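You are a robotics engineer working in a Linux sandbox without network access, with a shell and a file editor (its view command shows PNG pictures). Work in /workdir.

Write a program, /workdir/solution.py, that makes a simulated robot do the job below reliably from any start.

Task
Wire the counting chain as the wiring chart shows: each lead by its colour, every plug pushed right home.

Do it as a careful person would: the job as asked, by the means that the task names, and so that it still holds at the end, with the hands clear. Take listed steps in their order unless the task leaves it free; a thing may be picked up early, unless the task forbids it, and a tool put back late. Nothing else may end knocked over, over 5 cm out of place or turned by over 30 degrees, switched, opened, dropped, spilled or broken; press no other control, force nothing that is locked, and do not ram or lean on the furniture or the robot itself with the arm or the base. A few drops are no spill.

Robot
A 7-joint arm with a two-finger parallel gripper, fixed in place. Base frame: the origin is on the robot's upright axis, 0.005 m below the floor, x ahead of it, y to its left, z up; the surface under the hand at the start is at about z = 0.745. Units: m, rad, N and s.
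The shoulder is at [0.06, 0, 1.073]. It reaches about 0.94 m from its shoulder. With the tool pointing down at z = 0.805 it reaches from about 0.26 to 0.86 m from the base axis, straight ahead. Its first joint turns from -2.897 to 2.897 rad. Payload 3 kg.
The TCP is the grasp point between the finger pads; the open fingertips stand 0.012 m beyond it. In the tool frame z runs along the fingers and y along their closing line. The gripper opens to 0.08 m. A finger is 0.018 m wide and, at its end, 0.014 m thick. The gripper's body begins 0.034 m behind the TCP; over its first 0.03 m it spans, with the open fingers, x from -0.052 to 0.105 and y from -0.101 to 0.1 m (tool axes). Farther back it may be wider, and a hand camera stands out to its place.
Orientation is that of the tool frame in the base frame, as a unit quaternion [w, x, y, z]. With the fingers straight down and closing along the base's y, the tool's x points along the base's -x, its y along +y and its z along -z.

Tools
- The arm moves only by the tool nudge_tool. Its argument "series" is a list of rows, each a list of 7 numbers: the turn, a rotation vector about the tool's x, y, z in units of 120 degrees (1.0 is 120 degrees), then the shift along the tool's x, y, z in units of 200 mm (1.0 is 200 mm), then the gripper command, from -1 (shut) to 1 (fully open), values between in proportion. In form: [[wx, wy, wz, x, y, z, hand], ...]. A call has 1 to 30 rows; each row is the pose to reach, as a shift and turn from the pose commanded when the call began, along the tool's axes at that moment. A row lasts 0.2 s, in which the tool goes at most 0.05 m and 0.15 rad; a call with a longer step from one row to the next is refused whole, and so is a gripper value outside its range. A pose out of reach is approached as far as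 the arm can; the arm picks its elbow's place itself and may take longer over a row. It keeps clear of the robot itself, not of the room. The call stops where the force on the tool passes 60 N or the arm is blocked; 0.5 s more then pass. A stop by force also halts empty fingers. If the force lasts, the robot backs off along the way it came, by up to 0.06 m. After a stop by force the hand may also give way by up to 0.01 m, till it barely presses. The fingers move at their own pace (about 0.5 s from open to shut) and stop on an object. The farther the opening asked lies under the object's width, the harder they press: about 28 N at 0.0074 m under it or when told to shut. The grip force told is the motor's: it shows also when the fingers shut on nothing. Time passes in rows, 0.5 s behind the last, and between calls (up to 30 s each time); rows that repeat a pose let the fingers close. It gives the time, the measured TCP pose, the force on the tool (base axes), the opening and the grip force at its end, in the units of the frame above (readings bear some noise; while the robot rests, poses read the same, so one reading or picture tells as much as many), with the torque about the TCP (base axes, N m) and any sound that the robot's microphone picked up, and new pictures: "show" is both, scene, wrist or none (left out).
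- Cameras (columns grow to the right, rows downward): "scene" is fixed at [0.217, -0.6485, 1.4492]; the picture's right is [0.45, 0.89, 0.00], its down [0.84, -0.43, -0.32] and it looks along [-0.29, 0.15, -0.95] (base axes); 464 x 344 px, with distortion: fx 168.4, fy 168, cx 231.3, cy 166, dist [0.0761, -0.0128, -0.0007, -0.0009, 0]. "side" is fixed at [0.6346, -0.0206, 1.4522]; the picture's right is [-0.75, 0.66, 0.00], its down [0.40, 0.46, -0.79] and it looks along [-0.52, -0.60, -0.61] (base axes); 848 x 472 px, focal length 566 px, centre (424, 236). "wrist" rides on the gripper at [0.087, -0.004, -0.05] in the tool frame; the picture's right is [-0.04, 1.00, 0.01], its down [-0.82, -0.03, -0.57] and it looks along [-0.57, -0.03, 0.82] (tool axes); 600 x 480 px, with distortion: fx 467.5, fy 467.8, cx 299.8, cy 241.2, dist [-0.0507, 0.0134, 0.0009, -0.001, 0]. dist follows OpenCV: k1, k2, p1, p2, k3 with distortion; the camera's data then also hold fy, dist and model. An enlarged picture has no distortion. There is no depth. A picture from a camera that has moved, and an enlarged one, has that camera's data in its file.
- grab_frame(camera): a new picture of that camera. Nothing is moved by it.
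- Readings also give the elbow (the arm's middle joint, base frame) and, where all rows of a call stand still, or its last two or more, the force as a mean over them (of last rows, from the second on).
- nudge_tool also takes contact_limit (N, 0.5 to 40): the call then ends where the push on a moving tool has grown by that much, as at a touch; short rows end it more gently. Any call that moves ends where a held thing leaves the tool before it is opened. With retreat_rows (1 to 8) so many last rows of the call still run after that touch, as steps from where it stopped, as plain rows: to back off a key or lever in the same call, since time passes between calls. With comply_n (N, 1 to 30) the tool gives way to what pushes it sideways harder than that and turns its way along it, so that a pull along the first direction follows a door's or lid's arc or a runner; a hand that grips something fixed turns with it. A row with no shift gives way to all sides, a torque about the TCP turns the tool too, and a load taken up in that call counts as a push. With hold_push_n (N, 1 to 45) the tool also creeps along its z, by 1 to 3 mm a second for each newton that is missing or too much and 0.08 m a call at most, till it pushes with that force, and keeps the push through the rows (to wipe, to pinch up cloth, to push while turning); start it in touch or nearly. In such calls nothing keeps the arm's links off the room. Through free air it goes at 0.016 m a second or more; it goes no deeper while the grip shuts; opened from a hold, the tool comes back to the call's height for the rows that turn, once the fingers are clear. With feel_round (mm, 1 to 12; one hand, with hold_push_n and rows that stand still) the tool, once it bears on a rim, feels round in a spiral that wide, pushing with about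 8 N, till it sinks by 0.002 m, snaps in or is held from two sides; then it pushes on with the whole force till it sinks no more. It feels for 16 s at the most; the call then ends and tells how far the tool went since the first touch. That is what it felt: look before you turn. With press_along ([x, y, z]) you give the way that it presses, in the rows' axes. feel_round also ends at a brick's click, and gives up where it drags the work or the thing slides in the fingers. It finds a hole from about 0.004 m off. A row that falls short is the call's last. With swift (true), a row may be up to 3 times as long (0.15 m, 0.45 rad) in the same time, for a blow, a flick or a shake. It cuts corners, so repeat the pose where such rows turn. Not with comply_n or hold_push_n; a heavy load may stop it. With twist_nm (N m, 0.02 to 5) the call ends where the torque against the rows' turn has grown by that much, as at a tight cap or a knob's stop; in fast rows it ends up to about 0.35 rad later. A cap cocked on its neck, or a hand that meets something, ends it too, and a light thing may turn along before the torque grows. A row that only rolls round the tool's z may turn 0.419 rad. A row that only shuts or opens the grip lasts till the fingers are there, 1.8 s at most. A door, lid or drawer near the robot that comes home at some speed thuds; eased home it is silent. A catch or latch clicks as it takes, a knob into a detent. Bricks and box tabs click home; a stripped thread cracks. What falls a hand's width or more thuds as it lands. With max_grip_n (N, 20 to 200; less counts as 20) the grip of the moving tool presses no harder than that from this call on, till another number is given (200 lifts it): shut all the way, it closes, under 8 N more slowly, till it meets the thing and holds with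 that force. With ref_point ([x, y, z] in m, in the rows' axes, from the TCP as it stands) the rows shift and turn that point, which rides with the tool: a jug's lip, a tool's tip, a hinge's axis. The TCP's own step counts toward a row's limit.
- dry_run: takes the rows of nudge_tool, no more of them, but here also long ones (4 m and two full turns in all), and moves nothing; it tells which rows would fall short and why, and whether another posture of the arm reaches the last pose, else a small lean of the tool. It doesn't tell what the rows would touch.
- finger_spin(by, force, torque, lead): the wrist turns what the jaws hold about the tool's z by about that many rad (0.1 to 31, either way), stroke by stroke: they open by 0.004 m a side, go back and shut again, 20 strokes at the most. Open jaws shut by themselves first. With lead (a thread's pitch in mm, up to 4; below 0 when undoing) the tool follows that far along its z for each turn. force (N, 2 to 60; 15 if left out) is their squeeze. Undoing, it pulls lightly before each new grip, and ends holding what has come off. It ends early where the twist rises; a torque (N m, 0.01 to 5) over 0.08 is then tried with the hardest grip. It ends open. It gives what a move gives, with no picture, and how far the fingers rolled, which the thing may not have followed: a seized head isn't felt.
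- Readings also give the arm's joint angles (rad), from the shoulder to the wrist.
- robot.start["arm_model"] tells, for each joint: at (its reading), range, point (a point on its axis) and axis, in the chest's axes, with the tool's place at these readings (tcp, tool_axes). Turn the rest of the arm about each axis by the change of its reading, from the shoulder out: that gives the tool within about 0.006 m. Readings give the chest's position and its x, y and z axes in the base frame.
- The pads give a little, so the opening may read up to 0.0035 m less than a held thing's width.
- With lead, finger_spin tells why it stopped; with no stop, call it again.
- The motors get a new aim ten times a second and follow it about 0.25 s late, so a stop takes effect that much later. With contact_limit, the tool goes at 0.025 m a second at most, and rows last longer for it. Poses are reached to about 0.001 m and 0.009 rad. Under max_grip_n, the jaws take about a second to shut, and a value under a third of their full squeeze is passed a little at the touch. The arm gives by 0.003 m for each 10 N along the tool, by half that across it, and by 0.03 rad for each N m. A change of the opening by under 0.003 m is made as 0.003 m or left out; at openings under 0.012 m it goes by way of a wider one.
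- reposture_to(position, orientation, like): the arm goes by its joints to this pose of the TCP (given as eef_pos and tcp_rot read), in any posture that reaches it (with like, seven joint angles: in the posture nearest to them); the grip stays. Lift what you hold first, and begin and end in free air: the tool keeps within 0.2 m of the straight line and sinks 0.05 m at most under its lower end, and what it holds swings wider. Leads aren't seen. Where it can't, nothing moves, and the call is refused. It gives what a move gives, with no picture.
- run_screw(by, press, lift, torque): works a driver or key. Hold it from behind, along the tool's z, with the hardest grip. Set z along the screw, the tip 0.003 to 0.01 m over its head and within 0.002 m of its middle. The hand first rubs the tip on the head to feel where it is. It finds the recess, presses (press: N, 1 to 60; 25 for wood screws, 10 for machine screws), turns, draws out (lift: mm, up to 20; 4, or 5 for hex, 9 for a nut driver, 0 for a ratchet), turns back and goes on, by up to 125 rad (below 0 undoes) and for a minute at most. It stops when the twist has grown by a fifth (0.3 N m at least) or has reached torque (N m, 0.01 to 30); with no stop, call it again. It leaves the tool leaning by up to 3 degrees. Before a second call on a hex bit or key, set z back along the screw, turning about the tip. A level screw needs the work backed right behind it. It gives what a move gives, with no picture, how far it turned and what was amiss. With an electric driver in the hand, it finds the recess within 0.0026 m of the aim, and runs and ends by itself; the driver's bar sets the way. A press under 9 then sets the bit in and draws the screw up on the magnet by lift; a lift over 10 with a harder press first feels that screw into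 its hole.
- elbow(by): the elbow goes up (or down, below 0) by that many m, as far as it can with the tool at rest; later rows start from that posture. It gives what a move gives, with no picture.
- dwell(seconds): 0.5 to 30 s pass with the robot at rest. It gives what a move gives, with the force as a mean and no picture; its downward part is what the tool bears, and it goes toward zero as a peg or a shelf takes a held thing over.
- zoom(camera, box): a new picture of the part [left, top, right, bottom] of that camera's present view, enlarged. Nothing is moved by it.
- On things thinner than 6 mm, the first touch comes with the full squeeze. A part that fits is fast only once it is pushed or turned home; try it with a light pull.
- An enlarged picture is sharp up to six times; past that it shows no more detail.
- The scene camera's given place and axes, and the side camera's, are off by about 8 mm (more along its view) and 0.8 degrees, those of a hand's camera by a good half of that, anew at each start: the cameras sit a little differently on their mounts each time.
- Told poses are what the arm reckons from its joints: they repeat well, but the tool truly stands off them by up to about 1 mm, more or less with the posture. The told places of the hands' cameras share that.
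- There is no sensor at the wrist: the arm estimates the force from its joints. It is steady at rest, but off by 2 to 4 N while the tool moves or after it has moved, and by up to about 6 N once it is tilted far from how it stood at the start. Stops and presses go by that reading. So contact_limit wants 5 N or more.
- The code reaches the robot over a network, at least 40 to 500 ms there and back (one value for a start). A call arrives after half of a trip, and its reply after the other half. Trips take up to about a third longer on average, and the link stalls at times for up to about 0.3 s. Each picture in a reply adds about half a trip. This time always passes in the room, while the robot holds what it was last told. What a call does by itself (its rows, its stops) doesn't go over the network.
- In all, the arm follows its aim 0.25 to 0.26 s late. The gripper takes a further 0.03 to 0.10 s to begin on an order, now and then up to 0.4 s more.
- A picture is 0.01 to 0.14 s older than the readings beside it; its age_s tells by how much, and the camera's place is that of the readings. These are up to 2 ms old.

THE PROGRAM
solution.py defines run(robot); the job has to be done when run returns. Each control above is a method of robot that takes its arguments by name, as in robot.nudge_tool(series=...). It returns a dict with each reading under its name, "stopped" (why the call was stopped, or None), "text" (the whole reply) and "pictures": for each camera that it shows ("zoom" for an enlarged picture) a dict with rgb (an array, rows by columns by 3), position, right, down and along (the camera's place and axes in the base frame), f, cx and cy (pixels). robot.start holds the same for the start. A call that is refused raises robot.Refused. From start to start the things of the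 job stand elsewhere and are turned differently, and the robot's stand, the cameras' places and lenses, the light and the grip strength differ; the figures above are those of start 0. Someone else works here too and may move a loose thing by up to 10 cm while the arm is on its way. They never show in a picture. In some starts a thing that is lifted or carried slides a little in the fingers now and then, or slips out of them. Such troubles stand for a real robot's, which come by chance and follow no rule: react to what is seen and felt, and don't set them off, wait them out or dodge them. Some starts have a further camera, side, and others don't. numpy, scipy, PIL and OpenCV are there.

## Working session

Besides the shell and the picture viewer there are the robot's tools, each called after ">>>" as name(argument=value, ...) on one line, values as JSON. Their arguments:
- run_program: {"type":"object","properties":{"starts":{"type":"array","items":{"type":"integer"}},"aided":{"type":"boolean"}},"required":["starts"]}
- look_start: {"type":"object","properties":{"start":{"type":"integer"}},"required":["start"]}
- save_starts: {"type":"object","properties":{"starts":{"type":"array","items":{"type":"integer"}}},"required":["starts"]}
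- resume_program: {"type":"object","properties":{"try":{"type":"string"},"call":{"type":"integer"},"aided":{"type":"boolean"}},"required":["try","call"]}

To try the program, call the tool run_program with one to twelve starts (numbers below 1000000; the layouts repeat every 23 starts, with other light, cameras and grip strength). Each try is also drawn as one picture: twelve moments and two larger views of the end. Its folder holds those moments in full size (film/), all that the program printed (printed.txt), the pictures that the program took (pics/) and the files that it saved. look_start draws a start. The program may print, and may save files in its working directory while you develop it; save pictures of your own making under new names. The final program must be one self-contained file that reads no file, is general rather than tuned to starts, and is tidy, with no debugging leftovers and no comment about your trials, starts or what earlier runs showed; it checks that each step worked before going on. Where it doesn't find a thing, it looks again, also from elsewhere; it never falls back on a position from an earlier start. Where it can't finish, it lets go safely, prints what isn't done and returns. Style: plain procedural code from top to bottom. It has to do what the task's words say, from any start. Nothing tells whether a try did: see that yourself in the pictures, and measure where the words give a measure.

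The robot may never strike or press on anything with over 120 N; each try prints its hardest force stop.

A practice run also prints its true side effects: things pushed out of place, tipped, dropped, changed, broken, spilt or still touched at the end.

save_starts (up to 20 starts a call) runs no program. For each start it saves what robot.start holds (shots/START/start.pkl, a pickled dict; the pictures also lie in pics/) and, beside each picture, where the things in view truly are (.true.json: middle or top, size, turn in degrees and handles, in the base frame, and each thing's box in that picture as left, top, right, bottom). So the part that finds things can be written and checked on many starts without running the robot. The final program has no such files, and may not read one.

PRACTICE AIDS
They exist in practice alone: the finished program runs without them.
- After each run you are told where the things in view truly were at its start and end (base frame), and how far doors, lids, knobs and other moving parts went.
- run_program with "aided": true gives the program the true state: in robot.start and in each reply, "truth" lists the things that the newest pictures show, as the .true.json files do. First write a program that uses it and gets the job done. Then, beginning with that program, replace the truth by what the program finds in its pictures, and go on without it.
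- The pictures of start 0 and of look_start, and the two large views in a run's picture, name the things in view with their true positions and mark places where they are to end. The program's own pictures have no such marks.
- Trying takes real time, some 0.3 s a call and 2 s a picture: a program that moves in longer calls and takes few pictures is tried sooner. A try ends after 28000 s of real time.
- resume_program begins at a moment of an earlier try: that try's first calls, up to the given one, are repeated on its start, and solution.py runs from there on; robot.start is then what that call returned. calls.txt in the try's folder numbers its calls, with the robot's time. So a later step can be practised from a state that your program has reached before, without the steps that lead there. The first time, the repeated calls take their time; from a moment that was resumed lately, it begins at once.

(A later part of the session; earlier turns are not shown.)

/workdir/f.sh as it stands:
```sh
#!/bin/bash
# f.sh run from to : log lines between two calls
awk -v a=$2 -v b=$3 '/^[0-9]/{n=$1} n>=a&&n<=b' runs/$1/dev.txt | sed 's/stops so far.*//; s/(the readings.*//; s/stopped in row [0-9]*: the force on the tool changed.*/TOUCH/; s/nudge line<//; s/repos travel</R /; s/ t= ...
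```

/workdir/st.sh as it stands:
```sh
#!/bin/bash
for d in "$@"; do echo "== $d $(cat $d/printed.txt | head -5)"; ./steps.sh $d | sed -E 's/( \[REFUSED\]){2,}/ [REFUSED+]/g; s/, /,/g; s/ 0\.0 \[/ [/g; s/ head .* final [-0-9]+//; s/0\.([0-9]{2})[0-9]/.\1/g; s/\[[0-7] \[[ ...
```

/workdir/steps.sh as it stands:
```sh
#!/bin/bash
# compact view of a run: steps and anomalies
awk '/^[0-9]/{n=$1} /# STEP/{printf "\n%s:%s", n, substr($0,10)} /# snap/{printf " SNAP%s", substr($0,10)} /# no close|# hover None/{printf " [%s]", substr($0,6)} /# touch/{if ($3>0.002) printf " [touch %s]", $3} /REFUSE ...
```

```bash
cd /workdir && cat src/50_leads.py src/60_plan.py
```

```text
# ---------------------------------------------------------------- finding leads and plugs

def lead_colours(picture):
    """For each lead, how strongly each pixel has its colour."""
    if "leads" not in picture:
        image = cv2.GaussianBlur(balanced(picture["rgb"]), (0, 0), 0.7)
        hue = cv2.cvtColor(image, cv2.COLOR_RGB2HSV)[..., 0]
        strength = np.ptp(image, axis=-1) / (image.max(-1) + 0.15)
        picture["leads"] = {colour: strength * ramp(np.abs((hue - own + 180) % 360 - 180), 30, 18)
                            for colour, own in HUES.items()}
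    return picture["leads"]


def cells(points):
    """Map cells (column, row) of base-frame points."""
    return (to_bench(points)[..., :2] - [MAP_U[0, 0], MAP_V[0, 0]]) * 1000


def from_cells(column, row, height):
    return on_bench(MAP_U[0, 0] + column / 1000, MAP_V[0, 0] + row / 1000, height)


def table_map(pictures):
    """For each lead, a top view of where its colour lies on the table."""
    points = on_bench(MAP_U, MAP_V, 0.005)
    open_table = (MAP_V > 0.003) | (np.abs(MAP_U) > 0.37)
    nearest = np.full(MAP_U.shape, np.inf)
    masks = {colour: np.zeros(MAP_U.shape, np.float32) for colour in HUES}
    for picture in pictures:
        pixels = project(picture, points)
        rays = points - picture["position"]
        in_tool = rays @ picture["tool"]
        distance = np.linalg.norm(rays, axis=-1)
        short_of_fingers = -in_tool[..., 0] < 1.2 * in_tool[..., 2]
        better = in_view(picture, pixels, 2) & short_of_fingers & open_table & (distance < nearest)
        nearest[better] = distance[better]
        for colour, strength in lead_colours(picture).items():
            flat = sample(strength, pixels)
            full = np.maximum(cv2.dilate(flat, np.ones((9, 9))), 0.3)
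            masks[colour][better] = ramp(flat / full, 0.35, 0.75)[better]
    return masks


def detect_plugs(masks, colour):
    """The loose plugs of one colour in a table map, the clearest first."""
    mask = masks[colour]
    covered = np.clip(sum(masks.values()) - mask, 0, 1)
    bulk = cv2.GaussianBlur(mask, (0, 0), 4.5)
    along, across = (a.ravel() for a in np.meshgrid(np.arange(-24.0, 24.1), np.arange(-12.0, 12.1)))
    side = np.abs(across)
    barrel = (np.abs(along) < 9.5) & (side < 6.5)
    inside = [barrel & (across > 2), barrel & (across < -2), barrel & (along > 4), barrel & (along < -4),
              (along < -11) & (along > -22) & (side < 2.5)]
    outside = [(np.abs(along) < 10) & (side > 8.5), (along > 11) & (side < 7.5), (along < -12) & (side > 5.5)]
    angles = np.arange(0, 2 * np.pi, np.radians(7.5))[:, None]
    pattern = np.stack([along * np.cos(angles) - across * np.sin(angles),
                        along * np.sin(angles) + across * np.cos(angles)], -1)
    peaks = np.argwhere((bulk > 0.48) & (bulk == cv2.dilate(bulk, np.ones((11, 11)))))
    found = []
    for row, column in sorted(peaks.tolist(), key=lambda peak: -bulk[peak[0], peak[1]])[:10]:
        centres = np.array([(column + i, row + j) for i in (-3, -1.5, 0, 1.5, 3) for j in (-3, -1.5, 0, 1.5, 3)])
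        spots = (centres[:, None, None] + pattern).reshape(-1, len(along), 2)
        own, hidden = sample(mask, spots), sample(covered, spots)
        parts = [np.minimum(own + 0.5 * hidden, 1)[:, part].mean(1) for part in inside]
        parts += [1 - own[:, part].mean(1) for part in outside]
        score = 0.6 * np.mean(parts, 0) + 0.4 * np.min(parts, 0)
        centre, angle = centres[score.argmax() // len(angles)], angles[score.argmax() % len(angles), 0]
        front = centre + 500 * BARREL * np.array([np.cos(angle), np.sin(angle)])
        found.append({"colour": colour, "score": score.max(), "place": from_cells(*front, PLUG_RADIUS),
                      "heading": S["rack"][3] - np.pi / 2 - angle, "pitch": 0.0})
    plugs = []
    for plug in sorted(found, key=lambda plug: -plug["score"]):
        if plug["score"] > 0.68 and all(np.linalg.norm(grip_point(plug) - grip_point(p)) > 0.012 for p in plugs):
            plugs.append(plug)
    return plugs


def plug_axis(plug):
    return unit(plug["heading"]) * np.cos(plug["pitch"]) + UP * np.sin(plug["pitch"])


def grip_point(plug):
    return plug["place"] - GRIP_BACK * plug_axis(plug)


def tail(plug):
    return plug["place"] - TAIL * plug_axis(plug)


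def barrel_outline(plug, eye):
    """Points on the coloured part's outline as seen from `eye`, and the outward direction at each."""
    axis = plug_axis(plug)
    toward = eye - plug["place"]
    behind = toward @ axis < 0
    toward = toward - axis * (toward @ axis)
    graze = np.arccos(min(0.9, PLUG_RADIUS / np.linalg.norm(toward)))
    toward /= np.linalg.norm(toward)
    side = np.cross(axis, toward)
    marks = [(-back, PLUG_RADIUS, sign * graze, 0) for back in np.linspace(0.002, 0.017, 7) for sign in (-1, 1)]
    marks += [(-back, 0.0042 - 0.175 * (back - 0.021), sign * graze, 0) for back in (0.0245, 0.026, 0.0275)
              for sign in (-1, 1)]
    marks += [(0.0, PLUG_RADIUS, angle, 1) for angle in np.linspace(-0.8, 0.8, 8)]
    marks += [(-BARREL - 0.0006, 0.0062, sign * (2.05 if behind else 1.1), -1) for sign in (-1, 1)]
    ahead, radius, angle, end = np.array(marks).T[..., None]
    radial = toward * np.cos(angle) + side * np.sin(angle)
    return plug["place"] + axis * ahead + radial * radius, axis * end + radial * (end <= 0)


def refine_plug(plug, pictures):
    """Fit a plug's place, heading and pitch to its colour edges. None if it isn't there."""
    def posed(values):
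        return dict(plug, place=values[:3], heading=values[3], pitch=values[4])

    first = np.r_[plug["place"], plug["heading"], plug["pitch"]]
    leeway = np.array([0.01, 0.01, 0.003 if len(pictures) > 1 else 0.0002, 1.0, 0.2 if len(pictures) > 1 else 0.02])
    eyes = [camera_frame(picture)[0] for picture in pictures]
    values = first
    for reach in (0.005, 0.003, 0.002):
        edges = []
        for picture, eye in zip(pictures, eyes):
            points, outward = barrel_outline(posed(values), eye)
            pixels = project(picture, points)
            normals = project(picture, points + 0.001 * outward) - pixels
            normals /= np.linalg.norm(normals, axis=1, keepdims=True) + 1e-9
            scale = picture["f"] / np.linalg.norm(eye - values[:3])
            steps = np.arange(-reach * scale - 2, reach * scale + 2, 0.25)
            profiles = sample(lead_colours(picture)[plug["colour"]],
                              pixels[:, None] + steps[:, None] * normals[:, None])
            fall = -ndimage.gaussian_filter1d(profiles, 4, axis=1, order=1, mode="nearest")
            clear = (fall.max(1) > 0.008) & in_view(picture, pixels, 4)
            edges.append((pixels + steps[fall.argmax(1), None] * normals, normals / scale, clear))

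        def misses(values):
            errors = [((project(picture, barrel_outline(posed(values), eye)[0]) - edge) * normals).sum(1)[clear]
                      for picture, eye, (edge, normals, clear) in zip(pictures, eyes, edges)]
            return np.concatenate([error / 0.0004 for error in errors] + [(values - first) / leeway])

        fit = least_squares(misses, values, loss="soft_l1", x_scale=[0.001] * 3 + [0.05] * 2, max_nfev=25)
        values = fit.x
    agreeing = np.sum(np.abs(fit.fun[:-5]) < 2) / (len(pictures) * len(points))
    return posed(values) if agreeing > 0.6 else None


def trace_cable(masks, colour, start, end):
    """The cable's course as points 5 mm apart; with no `start`, from as far back as it can be followed."""
    own = cv2.GaussianBlur(masks[colour], (0, 0), 1.2)[::2, ::2]
    any_lead = cv2.dilate(sum(masks.values()), np.ones((3, 3)))[::2, ::2]
    cost = (1 / (0.03 + own + 0.12 * np.minimum(any_lead, 1))).ravel()
    index = np.arange(own.size).reshape(own.shape)
    links = [(index[:, :-1], index[:, 1:], 1.0), (index[:-1], index[1:], 1.0),
             (index[:-1, :-1], index[1:, 1:], 1.414), (index[:-1, 1:], index[1:, :-1], 1.414)]
    first, second = (np.concatenate([link[k].ravel() for link in links]) for k in (0, 1))
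    length = np.concatenate([np.full(link[0].size, link[2]) for link in links])
    graph = sparse.csr_matrix((length * (cost[first] + cost[second]), (first, second)), shape=(own.size,) * 2)

    def node(point):
        return np.ravel_multi_index(np.rint(cells(point)[::-1] / 2).astype(int), own.shape, mode="clip")

    effort, previous = dijkstra(graph, directed=False, indices=node(end), return_predecessors=True)
    if start is None:
        effort[own.ravel() < 0.65] = np.inf
        nodes = [np.argmax(np.where(effort < effort.min() + 2000, effort, -1))]
    else:
        nodes = [node(start)]
    while previous[nodes[-1]] >= 0:
        nodes.append(previous[nodes[-1]])
    rows, columns = np.unravel_index(nodes, own.shape)
    course = ndimage.gaussian_filter1d(from_cells(2.0 * columns, 2.0 * rows, 0.002), 2, axis=0, mode="nearest")
    arc = np.r_[0, np.cumsum(np.linalg.norm(np.diff(course, axis=0), axis=1))]
    return np.column_stack([np.interp(np.arange(0, arc[-1] + 1e-6, 0.005), arc, course[:, k]) for k in range(3)])


# ---------------------------------------------------------------- room for the hand

def hand_outline(opening):
    """Points on the hand's outer edges, in the tool frame."""
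    body = [(side * x, y, z) for x, z in ((0.018, -0.036), (0.023, -0.06), (0.025, -0.1)) for side in (-1, 1)
            for y in np.linspace(-0.103, 0.103, 17)]
    block = [(-0.053, y, z) for y in (-0.022, 0.0, 0.022) for z in (-0.046, -0.083)]
    camera = [(x, y, z) for x, z in ((0.075, -0.06), (0.098, -0.049), (0.113, -0.072)) for y in (-0.018, 0.0, 0.018)]
    fingers = [(x, side * (opening / 2 + y), z) for y, z in ((0.0, 0.012), (0.014, 0.012), (0.026, -0.025))
               for x in (-0.009, 0.009) for side in (-1, 1)]
    return np.array(body + block + camera + fingers)


def clearance(points, earlier=()):
    """The least distance from a set of points to the rack, the plugs in it and the table's two ends.

    Here and below, the leads named in `earlier` are taken to be plugged in by then."""
    blocks = [(-0.33, 0.33, 0.0, BOX_TOP), (-0.21, -0.08, -0.03, 0.165), (-0.362, 0.362, 0.006, 0.012),
              (-9.0, -TABLE_END, 9.0, 9.0), (TABLE_END, 9.0, 9.0, 9.0)]
    blocks += [(SOCKET_U[socket] - 0.008, SOCKET_U[socket] + 0.008, 0.05, 0.053)
               for socket in S["plugged"].union(*(CHART[colour] for colour in earlier))]
    u, v, w = np.moveaxis(to_bench(points), -1, 0)
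    return np.min([np.maximum(np.maximum(left - u, u - right), np.maximum(v - front, w - top)).min(-1)
                   for left, right, front, top in blocks], axis=0)


def hand_room(position, axes, opening, earlier=()):
    return clearance(position + hand_outline(opening) @ axes.T, earlier)


def at_height(point, height):
    return np.r_[point[:2], S["rack"][2] + height]


def touch_height(tilt):
    """The TCP's height over the table when the fingertips touch it."""
    return 0.0123 * np.cos(tilt) + 0.009 * np.sin(tilt)


def patch(image, point, heading, along, across):
    """How many square millimetres of a map lie in a rectangle laid out from a point and a heading."""
    a, b = np.meshgrid(np.arange(*along, 0.002), np.arange(*across, 0.002))
    points = point + a[..., None] * unit(heading) + b[..., None] * unit(heading + np.pi / 2)
    return 4 * sample(image, cells(points)).sum()


def stroke(image, points, width, value):
    cv2.polylines(image, [np.rint(cells(np.array(points))).astype(np.int32)], False, value, width)


def others(bench, plugs, cable, earlier=()):
    """Maps of all that lies on the table, and of the plugs alone, but for these plugs and this stretch of cable."""
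    own, bodies = bench["masks"][plugs[0]["colour"]].copy(), np.zeros(MAP_U.shape, np.float32)
    foreign = sum(mask for colour, mask in bench["masks"].items() if colour not in earlier) - own
    stroke(own, cable, 14, 0)
    for plug in plugs:
        stroke(own, [plug["place"], tail(plug)], 26, 0)
        stroke(foreign, [plug["place"], plug["place"] + TIP * plug_axis(plug)], 16, 0)
    for lead in bench["leads"]:
        for other in lead["plugs"]:
            if lead["colour"] not in earlier and all(other is not plug for plug in plugs):
                stroke(bodies, [other["place"] + ahead * plug_axis(other) for ahead in (-0.015, 0.012)], 14, 1)
    return np.minimum(own + foreign + bodies, 1), bodies


def free_space(image):
    """A map of the distance to the nearest thing in a map."""
    return cv2.distanceTransform((image < 0.5).astype(np.uint8), cv2.DIST_L2, 3) / 1000


def finished():
    return [colour for colour, sockets in CHART.items() if S["plugged"].issuperset(sockets)]


def arch_depth(points, earlier=()):
    """How deep points lie in the ground that the plugged leads hang over."""
    u, v, _ = np.moveaxis(to_bench(points), -1, 0)
    depth = np.full(u.shape, -1.0)
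    for colour in finished() + list(earlier):
        left, right = SOCKET_U[list(CHART[colour])]
        depth = np.maximum(depth, np.minimum(np.minimum(u - left, right - u) + 0.01, 0.225 - 0.24 * (right - left) - v))
    return depth


def repeats(kind, point):
    return sum(done == kind and np.linalg.norm((place - point)[:2]) < 0.015 for done, place in S["tried"])


def can_reach(point, heading, tilt):
    """Whether the hand can come straight down onto this point of the table, clear of the robot's own body."""
    key = (*point[:2].round(3), round(heading, 2), tilt)
    if key not in S["reach"]:
        radii = np.linalg.norm((np.array([point, point - 0.15 * unit(heading)]) - S["shoulder"])[:, :2], axis=1)
        S["reach"][key] = radii.min() > 0.3 and posture_above(at_height(point, 0.01), tool_axes(heading, tilt),
                                                              SAFE_HEIGHT - 0.01) is not None
    return S["reach"][key]


# ---------------------------------------------------------------- choosing what to do

def grasp_heading(plug, margin, earlier=()):
    """The heading in which the leaning hand can take this plug off the table, or None."""
    position = at_height(grip_point(plug), touch_height(TILT))
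    for heading in plug["heading"] + np.radians([0, -6, 6, -12, 12] + ([] if margin else [-17, 17])):
        if (abs(wrap(heading - S["rack"][3])) < 2.7 and -2.2 < wrap(heading - bearing(position))
                and hand_room(position, tool_axes(heading, TILT), PLUG_OPENING, earlier) > 0.004 + margin
                and can_reach(position, heading, TILT)):
            return heading
    return None


def awkwardness(bench, plug, earlier=()):
    """From 0 to 4: how ill a plug lies to be taken as it is; from 2.5 on it has to be drawn clear first."""
    if not plug["seen"] or grasp_heading(plug, 0.003, earlier) is None:
        return 4.0
    everything, bodies = others(bench, [plug], plug["cable"][:16], earlier)
    point, span = grip_point(plug), PLUG_OPENING / 2 + 0.015
    area = (patch(everything, point, plug["heading"], (-0.008, 0.012), (-span, span))
            + patch(bodies, point, plug["heading"], (-0.012, 0.018), (-span, span))
            + patch(bodies, point, plug["heading"], (-0.12, -0.1), (-0.016, 0.016)))
    return min(4.0, area / 5 + 1.3 * repeats("plug", plug["place"]))


def lie_cost(spots, headings, space, earlier=()):
    """How badly a plug would lie with its barrel at each of these spots."""
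    ahead, aside, above = (hand_outline(PLUG_OPENING) @ tool_axes(0.0, TILT).T).T[..., None]
    room = clearance(spots[:, None] + ahead * unit(headings)[:, None] + aside * unit(headings + np.pi / 2)[:, None]
                     + (above + 0.013) * UP, earlier)
    at_grip, at_sleeve = sample(space, cells(np.stack([spots, spots + 0.025 * unit(headings)])))
    radius, slant = np.linalg.norm((spots - S["shoulder"])[:, :2], axis=1), wrap(headings - bearing(spots))
    return (3 * ramp(room, 0.04, 0.0) + 20 * np.maximum(-room, 0)
            + 2 * ramp(at_grip, 0.035, 0.015) + ramp(at_grip, 0.07, 0.03) + 0.5 * ramp(at_sleeve, 0.03, 0.008)
            + 3 * ramp(np.abs(slant - 0.2), 1.7, 2.6) + 3 * ramp(radius - 0.1 * np.cos(slant), 0.72, 0.80)
            + 3 * ramp(radius + 0.25 * np.minimum(slant ** 2, 0.7), 0.56, 0.48)
            + 4 * ramp(arch_depth(spots, earlier), -0.05, 0.02) + 4 * ramp(np.abs(to_bench(spots)[:, 0]), 0.39, 0.52))


def plan_landing(bench, lead, earlier=()):
    """How to lay a hoisted lead down on the way to a socket: (cost, that socket, its course from the free end)."""
    space = free_space(others(bench, lead["plugs"], lead["cable"], earlier)[0])
    left, right = CHART[lead["colour"]]
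    side, skew, bend = (a.ravel() for a in np.meshgrid((1, -1), np.arange(-0.6, 0.81, 0.1), np.arange(0.8, 2.61, 0.1)))
    sockets = np.where(side > 0, left, right)
    arc = np.arange(0, CABLE + TAIL + TIP, 0.005)
    headings = S["rack"][3] + np.pi + side * (skew + bend * np.minimum(arc / CABLE, 1)[:, None])
    courses = on_bench(SOCKET_U[sockets], SEATED + TAIL, 0) + np.cumsum(0.005 * unit(headings.T), axis=0)
    costs = lie_cost(courses[-8], headings[-1], space, earlier) + (skew - 0.1) ** 2 + 0.5 * (bend - 1.6) ** 2
    best = costs.argmin()
    return costs[best], sockets[best], courses[::-1, best]


def hold_options(point, course, on_barrel, in_the_way, own):
    """Ways to grip a cable or barrel that runs this way, the best first: (cost, heading, slant, tilt, opening)."""
    holds = []
    for slant in np.radians([0, -15, 15] if on_barrel else [0, -20, 20, -35, 35, -50, 50, -60, 60, -70, 70]):
        for tilt, half_finger in ((0.0, 0.009), (0.45, 0.005)):
            opening = 2 * ((0.0115 if on_barrel else 0.007) + half_finger * abs(np.sin(slant))) / np.cos(slant)
            for heading in course + slant + np.array([0, np.pi]):
                if (opening > 0.08 or not -1.8 < wrap(heading - bearing(point)) < 2.2
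                        or hand_room(at_height(point, touch_height(tilt)), tool_axes(heading, tilt), opening) < 0.005):
                    continue
                along, inner = (-half_finger - 0.002, half_finger + 0.003), opening / 2
                area = (patch(in_the_way, point, heading, along, (-inner - 0.017, inner + 0.017))
                        + patch(own, point, heading, along, (inner, inner + 0.015))
                        + patch(own, point, heading, along, (-inner - 0.015, -inner)))
                holds.append((slant ** 2 + 2 * tilt + 5 * min(1.0, area / 50), heading, slant, tilt, opening))
    return sorted(holds)


def draw_pose(plan, part):
    """The tool's pose when that part of a draw is done."""
    return (at_height(plan["point"] + part * (plan["end"] - plan["point"]), plan["height"]),
            tool_axes(plan["heading"] + part ** 2 * plan["turn"], plan["tilt"] * (1 - part ** 2)))


def draw_options(bench, lead, plug):
    """Ways to draw a plug, by its barrel or by the cable close behind it, to where it can be taken."""
    cable, own, facing = plug["cable"], bench["masks"][plug["colour"]], S["rack"][3]
    everything, bodies = others(bench, [plug], cable[:40])
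    space = free_space(everything)
    showing = sample(cv2.dilate(own, np.ones((3, 3))), cells(cable)[None])[0] > 0.5
    places = [(cable[i], direction(cable[i - 2] - cable[i + 2]), 0.005 * i)
              for i in range(3, min(32, len(cable) - 2), 2) if showing[i - 1:i + 2].all()]
    if plug["seen"]:
        places.append((at_height(plug["place"] - 0.01 * plug_axis(plug), 0.002), plug["heading"], 0.01 - TAIL))
    lengths, turns = (a.ravel() for a in np.meshgrid(np.arange(0.03, 0.28, 0.015), np.radians(np.arange(0, 360, 10))))
    plans = []
    for point, course, behind in places:
        on_barrel, ends = behind < 0, point + lengths[:, None] * unit(turns)
        # The cable swings about a point further back; the plug is laid down nearly in line with it.
        pivot = cable[min(len(cable) - 1, int((behind + 0.2) / 0.005))]
        relaxed = wrap(direction(ends - pivot) - facing)
        headings = facing + relaxed - np.sign(relaxed) * np.clip(np.abs(relaxed) - 1.4, 0, 0.8)
        slack = np.linalg.norm(point - pivot) - np.linalg.norm(ends - pivot, axis=1)
        costs = (lie_cost(ends + (behind + TAIL - GRIP_BACK) * unit(headings), headings, space)
                 + 15 * max(0.0, behind - 0.02) + 2 * repeats("draw", point)
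                 + 4 * ramp(arch_depth(point), -0.02, 0.02) + 12 * lengths + 1.5 * ramp(lengths, 0.07, 0.03)
                 + 2 * ramp(slack, 0.0, 0.1) + ramp(sample(space, cells(ends)[None])[0], 0.02, 0.008))
        if lead["anchor"] is not None:
            costs[np.linalg.norm(ends - lead["anchor"], axis=1) > CABLE - behind - 0.02] = np.inf
        for cost, heading, slant, tilt, opening in hold_options(point, course, on_barrel,
                                                                bodies if on_barrel else everything, own)[:2]:
            for choice in np.argsort(costs)[:4]:
                wanted = wrap(headings[choice] - course) - slant
                off = wrap(heading - bearing(point)) + wrap(bearing(point) - bearing(ends[choice]))
                turn = np.clip(off + wanted, -1.8, 2.4) - off
                plans.append({"cost": costs[choice] + cost + abs(wanted - turn), "plug": plug, "on_barrel": on_barrel,
                              "point": point, "end": ends[choice], "heading": heading, "turn": turn, "tilt": tilt,
                              "opening": opening, "height": 0.09 if behind < 0.05 or arch_depth(point) > 0 else 0.05})
                dbg(plans[-1].update(s=round(behind * 1000), final=round(np.degrees(wrap(headings[choice] - facing)))), quiet=True)
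    return plans


def plan_draw(bench, lead):
    """The best way to draw one of a lead's plugs clear that the arm can follow, or None."""
    plans = [plan for plug in lead["plugs"] for plan in draw_options(bench, lead, plug) if np.isfinite(plan["cost"])]
    for plan in sorted(plans, key=lambda plan: plan["cost"]):
        way = [draw_pose(plan, part) for part in np.linspace(0, 1, 10)]
        if (all(hand_room(*pose, 0.02) > 0.005 for pose in way) and posture(*way[5]) is not None
                and can_reach(plan["point"], plan["heading"], plan["tilt"])
                and can_reach(plan["end"], plan["heading"] + plan["turn"], 0.0)):
            return plan
    return None


def best_plug(bench, lead, earlier=()):
    """The plug to take a lead by, and the trouble to be expected with it."""
    def trouble(plug):
        awkward = awkwardness(bench, plug, earlier)
        cornered = (awkward >= 2.5) * ramp(to_bench(plug["place"])[1], 0.1, 0.02) * (1 + len(earlier))
        pinned = any(np.linalg.norm(spots - plug["place"], axis=1).min() < 0.06
                     for colour, spots in lead["under"].items() if colour not in earlier)
        overhung = ramp(arch_depth(plug["cable"][:20], earlier), -0.05, 0.02)
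        cramped = ramp(np.linalg.norm((plug["place"] - S["shoulder"])[:2]), 0.48, 0.32)
        return awkward + 2 * cornered + 2 * pinned + 4.5 * overhung[0] + 1.5 * overhung[-1] + cramped

    return min(((plug, trouble(plug)) for plug in lead["plugs"]), key=lambda choice: choice[1])


def rank_leads(bench):
    """The leads that are left, each ranked by the least trouble that all of them give if it comes first."""
    leads = {lead["colour"]: lead for lead in bench["leads"]}

    @functools.lru_cache(maxsize=None)
    def trouble(colour, earlier):
        lead, done = leads[colour], earlier | {colour}
        return (best_plug(bench, lead, earlier)[1] + min(3.0, plan_landing(bench, lead, earlier)[0])
                + 3 * len(lead["under"].keys() - earlier) + 8 * max(0.0, arch_depth(lead["cable"], earlier).max())
                + min((trouble(other, done) for other in leads.keys() - done), default=0.0))

    def rank(lead):
        setbacks = max(0, S["steps"].count(lead["colour"]) - 5)
        dbg(lead["colour"], *[(p["seen"], to_bench(p["place"])[:2].round(3).tolist(), round(np.degrees(wrap(p["heading"] - S["rack"][3]))), round(float(awkwardness(bench, p)), 1)) for p in lead["plugs"]], 'len', len(lead["cable"]), 'under', *lead["under"], 'trouble', float(trouble(lead["colour"], frozenset())))
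        return trouble(lead["colour"], frozenset()) - 20 * (lead["anchor"] is not None) + 8 * setbacks

    return sorted(bench["leads"], key=rank)


def choose_step(bench):
    """The next thing to do, as a function and its plan, or None."""
    for lead in rank_leads(bench):
        plug = best_plug(bench, lead)[0]
        plan = plan_draw(bench, lead) if awkwardness(bench, plug) >= 2.5 else None
        if plan is not None:
            return draw_clear, plan
        if plug["seen"] and repeats("plug", plug["place"]) < 4 and grasp_heading(plug, 0.0) is not None:
            if lead["anchor"] is not None:
                return plug_in, {"plug": plug, "socket": min(set(CHART[lead["colour"]]) - S["plugged"]), "course": None}
            _, socket, course = plan_landing(bench, lead)
            return plug_in, {"plug": plug, "socket": socket, "course": course, "under": lead["under"]}
    return None
```

```bash
cd /workdir && ./st.sh runs/024_start130 runs/024_start2305 runs/024_start145 | cut -c1-520
```

```text
== runs/024_start130 
30: yellow 5 [-.19,.08] 57 [-.15,.32] 100 SNAP 19 [-0.4,27.3,-0.3]
81: yellow 2 [-0.14,.32] 106 [19 [-0.5,31.8,-3.0]] [26 [-0.5,23.0,-2.4]] [22 16 [-0.4,22.9,-2.4]] [35 [-0.4,22.9,-2.4]] [35 6 [-0.4,22.9,-2.4]] [35 6 [-0.4,22.9,-2.4]] [44 [-0.4,22.9,-2.4]] [wiggle 0.1] [shoulder 0.0 False]
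130: yellow draw 1.7 s 55 [-.09,.07] [-.14,.15] [w 0.0] [draw ended 0]
147: yellow draw 1.7 s 75 [-.08,.10] [-.13,0.16] [w 2.9]
169: yellow draw 0.9 s -19 [-.21,.11] [-.24,.18] [w 13.6]
188: yellow draw 1.5 s -19 [-.23,.18] [-.25,.14] [w 12.9]
207: yellow 2 [-.25,.13] 82 [19 [0.0,29.6,-0.0]] SNAP 26 [0.3,21.3,-0.4] [48 8 [-0.0,46.7,1.6]] [48 8 [0.4,45.9,3.2]] [48 8 [0.1,45.7,3.4]] [shoulder .007 True]
260: red 1 [-0.15,.20] 40 [-.39,.36] 111 SNAP 19 [-0.2,21.9,-0.3] [48 8 [-0.2,44.1,0.2]] [48 8 [-0.1,43.9,1.7]] [48 8 [-0.3,44.2,-0.6]] [shoulder .005 True]
328: red 0 [-.37,.34] 86 SNAP 19 [-0.0,23.5,-0.8]
366: green 4 [.29,.24] -100 [.33,.25] -83 [REFUSED+] SNAP 19 [0.0,22.5,-1.1] [48 8 [-0.2,43.9,0.3]] [48 8 [0.1,43.9,1.6]] [48 8 [-0.2,44.0,-0.4]] [shoulder .005 True]
456: green 7 [.32,.23] -108 SNAP 19 [0.2,27.2,0.1]
493: blue 3 [-.31,.28] 103 [.27,.25] -83 [REFUSED] SNAP 19 [-0.6,23.0,-0.9]
544: blue 6 [.27,.24] -88 SNAP 19 [0.7,23.0,-0.4] 0.2 -0.4 -0.2 0.3 -0.1 0.5 0.2 -0.2
real time 1765 cpu 26
== runs/024_start2305 
30: yellow draw 1.9 s 25 [.21,0.08] [.30,.17] [w 1.7]
51: red 1 [-0.32,.12] 85 [-.39,.36] 111 [touch .005] [no touch]
68: red 1 [-.31,.12] 85 [-.39,.36] 111 [touch .006] [19 [-0.7,36.2,0.8]] [19 [-0.2,36.0,-3.6]] [19 [-0.8,36.3,4.8]] [19 [-1.3,36.3,-8.5]] [19 [3.1,29.5,-1.7]] SNAP 26 [3.2,25.5,-1.6]
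146: red 0 [-.39,0.37] 123 [touch .00] [no touch]
165: red 0 [-.39,0.37] 123 [touch .008] [19 [0.7,28.2,-0.5]] [26 [0.9,25.7,-0.4]] [22 16 [0.8,25.4,-0.4]] SNAP 35 [0.9,22.8,-0.5] [48 8 [-1.9,42.1,-0.9]] [48 8 [-2.2,37.6,6.9]] [48 8 [-2.2,37.6,6.9]] [shoulder .007 True]
224: yellow 5 [.36,.17] -83 [-.18,.27] 88 [REFUSED] [19 [-2.2,34.8,1.8]] [26 [-1.9,34.2,1.8]] [22 16 [-1.4,34.1,1.1]] [35 [-1.6,33.1,0.9]] [35 6 [-1.5,33.0,1.2]] [35 6 [-1.4,33.0,1.0]] [44 [-1.4,32.8,0.8]] [wiggle 0.4] [48 8 [-0.2,55.3,-0.3]] [48 8 [-0.2,55.3,-0.2]] [48 8 [-0.0,54.9,-1.2]] [shoulder .007 False]
313: green 4 [.29,.11] -73 [.36,.18] -65 [19 [0.1,34.5,0.5]] SNAP 26 [0.3,29.4,1.0]
358: green 7 [.34,.18] -67 [19 [-0.1,36.2,-0.1]] [19 [0.1,41.3,-3.1]] [19 [0.1,36.1,-0.9]] [26 [-0.2,34.3,-1.0]] [22 16 [-0.2,34.2,-0.6]] [35 [-0.3,34.1,-0.6]] SNAP 35 6 [-0.3,29.6,2.3]
413: yellow 5 [-.20,.28] 98 [-.18,.27] 88 [touch .007] [no touch]
430: yellow 5 [-.20,.28] 99 [-.18,.27] 88 [touch .006] [REFUSED] [19 [-0.1,32.5,0.5]] SNAP 26 [0.0,26.9,0.8]
482: yellow 2 [-.17,.28] 77 [touch .003] [19 [0.8,30.9,-1.2]] [26 [0.8,29.7,-0.9]] [22 16 [0.8,29.6,-0.6]] SNAP 35 [0.8,25.2,-1.1]
524: blue 3 [.27,.23] -97 [.27,.25] -83 [REFUSED+] [19 [-0.3,34.8,-0.3]] SNAP 26 [-0.1,29.6,0.1]
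575: blue 6 [0.27,.25] -73 [19 [-0.5,33.9,0.6]] SNAP 26 [-0.8,30.9,1.2] -2.6 [48 8 [-2.2,42.1,-0.4]] [48 8 [-1.2,41.9,1.9]] [48 8 [-1.6,41.9,-0.6]] [shoulder .00 True] -1.5 -1.5 -0.2 0.2 0.8 1.7 1.6
real time 1869 cpu 25
== runs/024_start145 
30: yellow draw 4.7 s 35 [-.16,.05] [-.10,.24] [w 1.2]
51: yellow 5 [-.17,.26] 120 [-.19,.25] 83 [19 [-0.7,31.7,0.4]] [26 [-0.6,30.8,0.5]] [22 16 [-0.5,30.8,0.5]] [35 [-0.5,30.8,0.6]] [35 6 [-0.5,30.8,0.6]] [35 6 [-0.5,30.8,0.6]] [44 [-0.5,30.7,0.6]] [wiggle 0.3] SNAP 48 8 [-0.0,44.4,-1.2] [shoulder .005 True]
118: yellow 2 [-.16,.26] 84 SNAP 19 [0.2,26.9,-0.5]
153: red 1 [.29,.10] -79 [-.39,.36] 111 SNAP 19 [-0.1,27.8,0.4]
201: red 0 [-.38,.35] 109 SNAP 19 [-0.0,27.0,-0.1]
239: blue 3 [0.34,.24] -59 [.27,.25] -83 [REFUSED+] SNAP 19 [0.1,26.7,1.0]
308: blue 6 [.26,.25] -89 SNAP 19 [-0.4,27.7,1.2]
342: green 4 [.16,.23] -98 [.33,.25] -83 [19 [0.1,32.0,0.6]] SNAP 26 [0.1,28.6,1.1]
396: green 7 [.33,.25] -85 [19 [-0.4,31.2,-0.6]] SNAP 26 [-0.6,27.7,-0.8] -0.5 0.0 -0.5 -0.0 1.0 0.5 0.7 1.5
real time 1429 cpu 19
```

```bash
cd /workdir && grep -n 'push_home' runs/024_start2305/dev.txt | cut -d: -f2 | cut -d' ' -f1 | tr '\n' ' '; echo; ./f.sh 024_start2305 252 300 | cut -c1-110
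```

```text
199 200 216 280 281 293 295 296 297 298 610 611 629 
252 haul<carry p=[5.4,206.7,300.0] F=[0.9,2.0,0.1] w=12.9  
253 R ease_posture<carry p=[5.8,207.4,299.6] F=[1.0,1.9,0.2] w=12.9 dq=0.33 dp=0.7  
   # way 8 
254 haul<carry p=[111.6,110.2,129.7] F=[0.4,1.2,0.6] w=12.9  
255 R ease_posture<carry p=[111.9,110.0,130.1] F=[1.2,0.2,1.2] w=12.9 dq=0.02 dp=0.1  
   # way 9 
256 haul<insert p=[116.4,43.3,53.5] F=[1.4,2.0,1.3] w=12.9  
257 press<insert p=[116.3,39.7,53.3] F=[1.2,2.2,1.0] w=12.9  
258 press<insert p=[115.7,39.1,53.8] F=[-0.1,7.6,2.5] w=12.9  
259 press<insert p=[114.4,37.6,54.5] F=[-0.5,12.7,3.8] w=12.9  
260 press<insert p=[114.1,35.3,54.9] F=[-0.2,15.0,3.7] w=12.9  
261 press<insert p=[114.0,34.8,55.0] F=[1.0,19.7,3.1] w=12.9  
   # NOTE 19 0.0 [-2.2,34.8,1.8]
262 press<<genexpr> p=[114.2,34.2,55.0] F=[1.0,24.9,2.4] w=12.9  
   # NOTE 26 0.0 [-1.9,34.2,1.8]
263 press<<genexpr> p=[114.5,34.1,54.8] F=[-0.8,25.7,5.1] w=12.9  
264 press<<genexpr> p=[114.7,34.1,54.6] F=[-2.9,25.3,8.0] w=12.9  
265 press<<genexpr> p=[114.7,34.1,54.3] F=[-2.6,26.7,10.2] w=12.9  
   # NOTE 22 16 [-1.4,34.1,1.1]
266 press<<genexpr> p=[114.6,33.2,54.1] F=[-0.6,30.4,8.9] w=12.9  
267 press<<genexpr> p=[114.6,33.1,54.1] F=[0.5,34.5,6.8] w=12.9  
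268 press<<genexpr> p=[114.6,33.1,54.1] F=[1.0,35.9,4.0] w=12.9  
   # NOTE 35 0.0 [-1.6,33.1,0.9]
269 press<<genexpr> p=[114.6,33.0,54.2] F=[-1.9,36.0,1.2] w=12.9  
270 press<<genexpr> p=[114.7,33.0,54.4] F=[-3.6,35.1,-1.8] w=12.9  
   # NOTE 35 6 [-1.5,33.0,1.2]
271 press<<genexpr> p=[114.7,32.9,54.3] F=[-2.8,39.3,2.0] w=12.9  
272 press<<genexpr> p=[114.8,33.0,54.2] F=[-3.2,38.1,4.3] w=12.9  
   # NOTE 35 6 [-1.4,33.0,1.0]
273 press<<genexpr> p=[114.8,32.8,54.0] F=[-0.1,44.5,4.7] w=12.9  
   # NOTE 44 0.0 [-1.4,32.8,0.8]
274 in_hole<work_in p=[114.5,32.9,53.5] F=[0.2,1.5,-1.0] w=12.9  
275 in_hole<work_in p=[114.7,32.9,53.4] F=[-4.4,0.7,-2.2] w=12.9  
276 in_hole<work_in p=[114.4,32.9,53.4] F=[3.3,2.7,-2.0] w=12.9  
277 in_hole<work_in p=[114.4,32.9,53.4] F=[0.8,1.8,-2.9] w=12.9  
   # NOTE wiggle 0.4
278 let_go<plug_in p=[114.4,32.9,53.4] F=[0.8,2.1,-1.0] w=12.9  
279 grip<let_go p=[114.4,32.9,53.4] F=[0.8,1.2,0.4] w=26.9  
280 haul<push_home p=[114.7,53.3,52.9] F=[1.9,1.0,-0.1] w=26.9  
281 grip<push_home p=[114.5,56.3,49.9] F=[1.4,6.7,0.4] w=1.4  
282 press<<genexpr> p=[114.4,56.1,50.1] F=[1.3,15.4,-0.3] w=1.4  
283 press<<genexpr> p=[114.3,55.9,50.4] F=[3.0,22.7,-1.6] w=1.4  
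284 press<<genexpr> p=[114.2,55.9,51.0] F=[1.3,29.6,-1.9] w=1.4  
285 press<<genexpr> p=[114.5,55.9,51.5] F=[1.2,37.7,-2.6] w=1.7  
286 press<<genexpr> p=[114.4,55.6,52.0] F=[2.9,45.3,-3.9] w=1.7  
287 press<<genexpr> p=[114.4,55.5,52.2] F=[2.2,48.9,-3.9] w=1.7  
288 press<<genexpr> p=[114.2,55.3,52.9] F=[2.0,48.6,-5.9] w=1.7  
   # NOTE 48 8 [-0.2,55.3,-0.3]
289 press<<genexpr> p=[114.2,55.3,53.0] F=[1.9,47.9,-7.6] w=1.7  
   # NOTE 48 8 [-0.2,55.3,-0.2]
290 press<<genexpr> p=[114.3,55.3,52.9] F=[0.8,50.1,-4.2] w=1.7  
291 press<<genexpr> p=[114.3,55.2,52.5] F=[2.1,49.9,-1.4] w=1.7  
292 press<<genexpr> p=[114.3,54.9,52.0] F=[2.1,50.4,-0.2] w=1.7  
   # NOTE 48 8 [-0.0,54.9,-1.2]
   # NOTE shoulder 0.0017 False
293 let_go<push_home p=[114.5,56.0,50.9] F=[1.3,4.6,1.3] w=1.4  
294 grip<let_go p=[114.0,54.9,51.7] F=[1.0,2.7,0.9] w=27.5  
295 haul<push_home p=[114.6,30.6,52.8] F=[0.7,1.3,0.7] w=27.5  
296 grip<push_home p=[114.8,30.7,52.8] F=[0.8,1.5,0.6] w=13.3  
297 back_off<push_home p=[114.8,30.7,52.8] F=[1.0,1.8,0.6] w=13.3  
298 back_off<push_home p=[114.9,49.6,52.3] F=[1.0,1.2,0.6] w=13.3  
299 haul<carry p=[112.2,110.2,129.6] F=[0.3,0.3,0.4] w=13.3  
   # way 0 
300 haul<carry p=[211.9,219.6,129.9] F=[0.2,1.7,-0.2] w=13.3  
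```

```bash
cd /workdir && cat devwrap.py; cat src/30_cam.py | sed -n 1,70p
```

```text
_run=run
WATCH=True
CAP=2000
def run(robot):
    import pickle,sys,time,traceback
    log=[];out=open('dev.txt','w')
    class W:
        start=robot.start;Refused=robot.Refused
        def __getattr__(self,name):
            def f(**kw):
                fr=sys._getframe(1);st=[]
                while fr and len(st)<4:
                    st.append(fr.f_code.co_name);fr=fr.f_back
                try:r=getattr(robot,name)(**kw)
                except robot.Refused as e:
                    print(len(log),name,'REFUSED',e,file=out,flush=True);raise
                rr={k:v for k,v in r.items() if k!='pictures'}
                rr['pictures']={k:{a:b for a,b in v.items() if a!='rgb'} for k,v in (r.get('pictures') or {}).items()}
                log.append((name,kw,rr,st))
                ex=[l for l in r['text'].split('\n') if l.split(':')[0] not in ('clock','eef_pos','tcp_rot','force','mean force','torque','grip_width','finger_force','joint angles','elbow','chest position','chest axes',"joints allow a turn about the tool's z of")]
                s='%d %s %s'%(len(log),name[:5],'<'.join(st[:3]))
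                if 'eef_pos' in r:
                    p=np.array(r['eef_pos']);F=np.array(r.get('mean force',r['force']))
                    if 'rack' in S:F=to_bench(F+S['rack'][:3]);p=to_bench(p)
                    s+=' t=%.1f p=%s F=%s w=%.1f'%(r['clock'],(p*1000).round(1).tolist(),F.round(1).tolist(),r['grip_width']*1000)
                    if 'like' in kw:s+=' dq=%.2f dp=%.1f'%(abs(np.array(kw['like'])-r['joint angles']).max(),1000*np.linalg.norm(np.array(kw['position'])-r['eef_pos']))
                print(s,r.get('stopped') or '',' | '.join(ex) if name!='grab_frame' else '',file=out,flush=True)
                if r.get('clock',0)>CAP:raise StopIteration
                return r
            return f
    global dbg,TRUTH
    def TRUTH():
        if not robot.start.get('truth') or not WATCH:return ''
        r=S['robot'].grab_frame(camera='side' if 'side' in robot.start['pictures'] else 'scene')
        return [((to_bench(np.array(t['centre']))*1000).round().astype(int).tolist(),t.get('tilt')) for t in r.get('truth') or [] if t['name']==S['steps'][-1]+' plug']
    def dbg(*a,quiet=False):quiet or print('   #',*[np.round(x,4).tolist() if isinstance(x,(np.ndarray,float)) else x for x in a],file=out,flush=True)
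    t0=time.time()
    try:_run(W())
    except StopIteration:print('CAP')
    finally:
        print('real time %.0f cpu %.0f'%(time.time()-t0,time.process_time()),file=out,flush=True)
        st={k:v for k,v in robot.start.items() if k!='pictures'}
        pickle.dump(dict(log=log,start=st,S={k:v for k,v in S.items() if k not in ('robot','rack_views')}),open('log.pkl','wb'))
# ---------------------------------------------------------------- cameras

def camera_frame(picture, mount=None):
    """Place and axes of a picture's camera; the wrist camera's are corrected for its mount."""
    axes = np.column_stack([picture["right"], picture["down"], picture["along"]])
    place = np.asarray(picture["position"], float)
    if not picture.get("on_hand"):
        return place, axes
    mount = S["mount"] if mount is None else mount
    return place + axes @ mount[:3], axes @ turn_matrix(mount[3:])


def project(picture, points, mount=None):
    """Pixels of base-frame points; those far out of view come out as (-1e4, -1e4)."""
    place, axes = camera_frame(picture, mount)
    local = (points - place) @ axes
    depth = np.maximum(local[..., 2], 1e-4)
    x, y = local[..., 0] / depth, local[..., 1] / depth
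    r2 = x * x + y * y
    k1, k2, p1, p2, k3 = picture.get("dist", np.zeros(5))
    radial = 1 + r2 * (k1 + r2 * (k2 + r2 * k3))
    column = picture["cx"] + picture["f"] * (x * radial + 2 * p1 * x * y + p2 * (r2 + 2 * x * x))
    row = picture["cy"] + picture.get("fy", picture["f"]) * (y * radial + p1 * (r2 + 2 * y * y) + 2 * p2 * x * y)
    pixels = np.stack([column, row], -1)
    pixels[r2 > 2 * (picture["cx"] ** 2 + picture["cy"] ** 2) / picture["f"] ** 2] = -1e4
    return pixels


def in_view(picture, pixels, border=0):
    height, width = picture["rgb"].shape[:2]
    return np.all((pixels >= border) & (pixels <= np.array([width, height]) - 1 - border), axis=-1)


def sample(image, pixels):
    """Bilinear samples of an image at a 2-D array of pixels; zero outside it."""
    pixels = pixels.astype(np.float32)
    return cv2.remap(image, pixels[..., 0], pixels[..., 1], cv2.INTER_LINEAR)


def balanced(rgb):
    """The picture scaled so that its commonest near-grey colour, the table's, reads (1, 1, 1)."""
    image = rgb.astype(np.float32) + 1
    few = image[::4, ::4].reshape(-1, 3)
    grey = few[(few.min(1) > 0.55 * few.max(1)) & (few.max(1) > 50)]
    return image / np.median(grey if len(grey) > 200 else few, axis=0)


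def on_bench(u, v, w, rack=None):
    """Base-frame points from rack coordinates."""
    x, y, z, facing = S["rack"] if rack is None else rack
    u, v, w = (np.asarray(a, float)[..., None] for a in (u, v, w))
    return np.array([x, y, z]) + u * unit(facing - np.pi / 2) - v * unit(facing) + w * UP


def to_bench(points):
    offset, facing = points - S["rack"][:3], S["rack"][3]
    return np.stack([offset @ unit(facing - np.pi / 2), -offset @ unit(facing), offset[..., 2]], -1)


def look():
    picture = S["robot"].grab_frame(camera="wrist")["pictures"]["wrist"]
    return dict(picture, on_hand=True, tool=S["axes"])


def view_pose(target, heading, tilt, distance):
    """The tool pose that puts `target` in the middle of the wrist picture at that distance."""
    axes = tool_axes(heading, tilt)
    return target - axes @ (S["lens"] + distance * S["sight"]), axes
```

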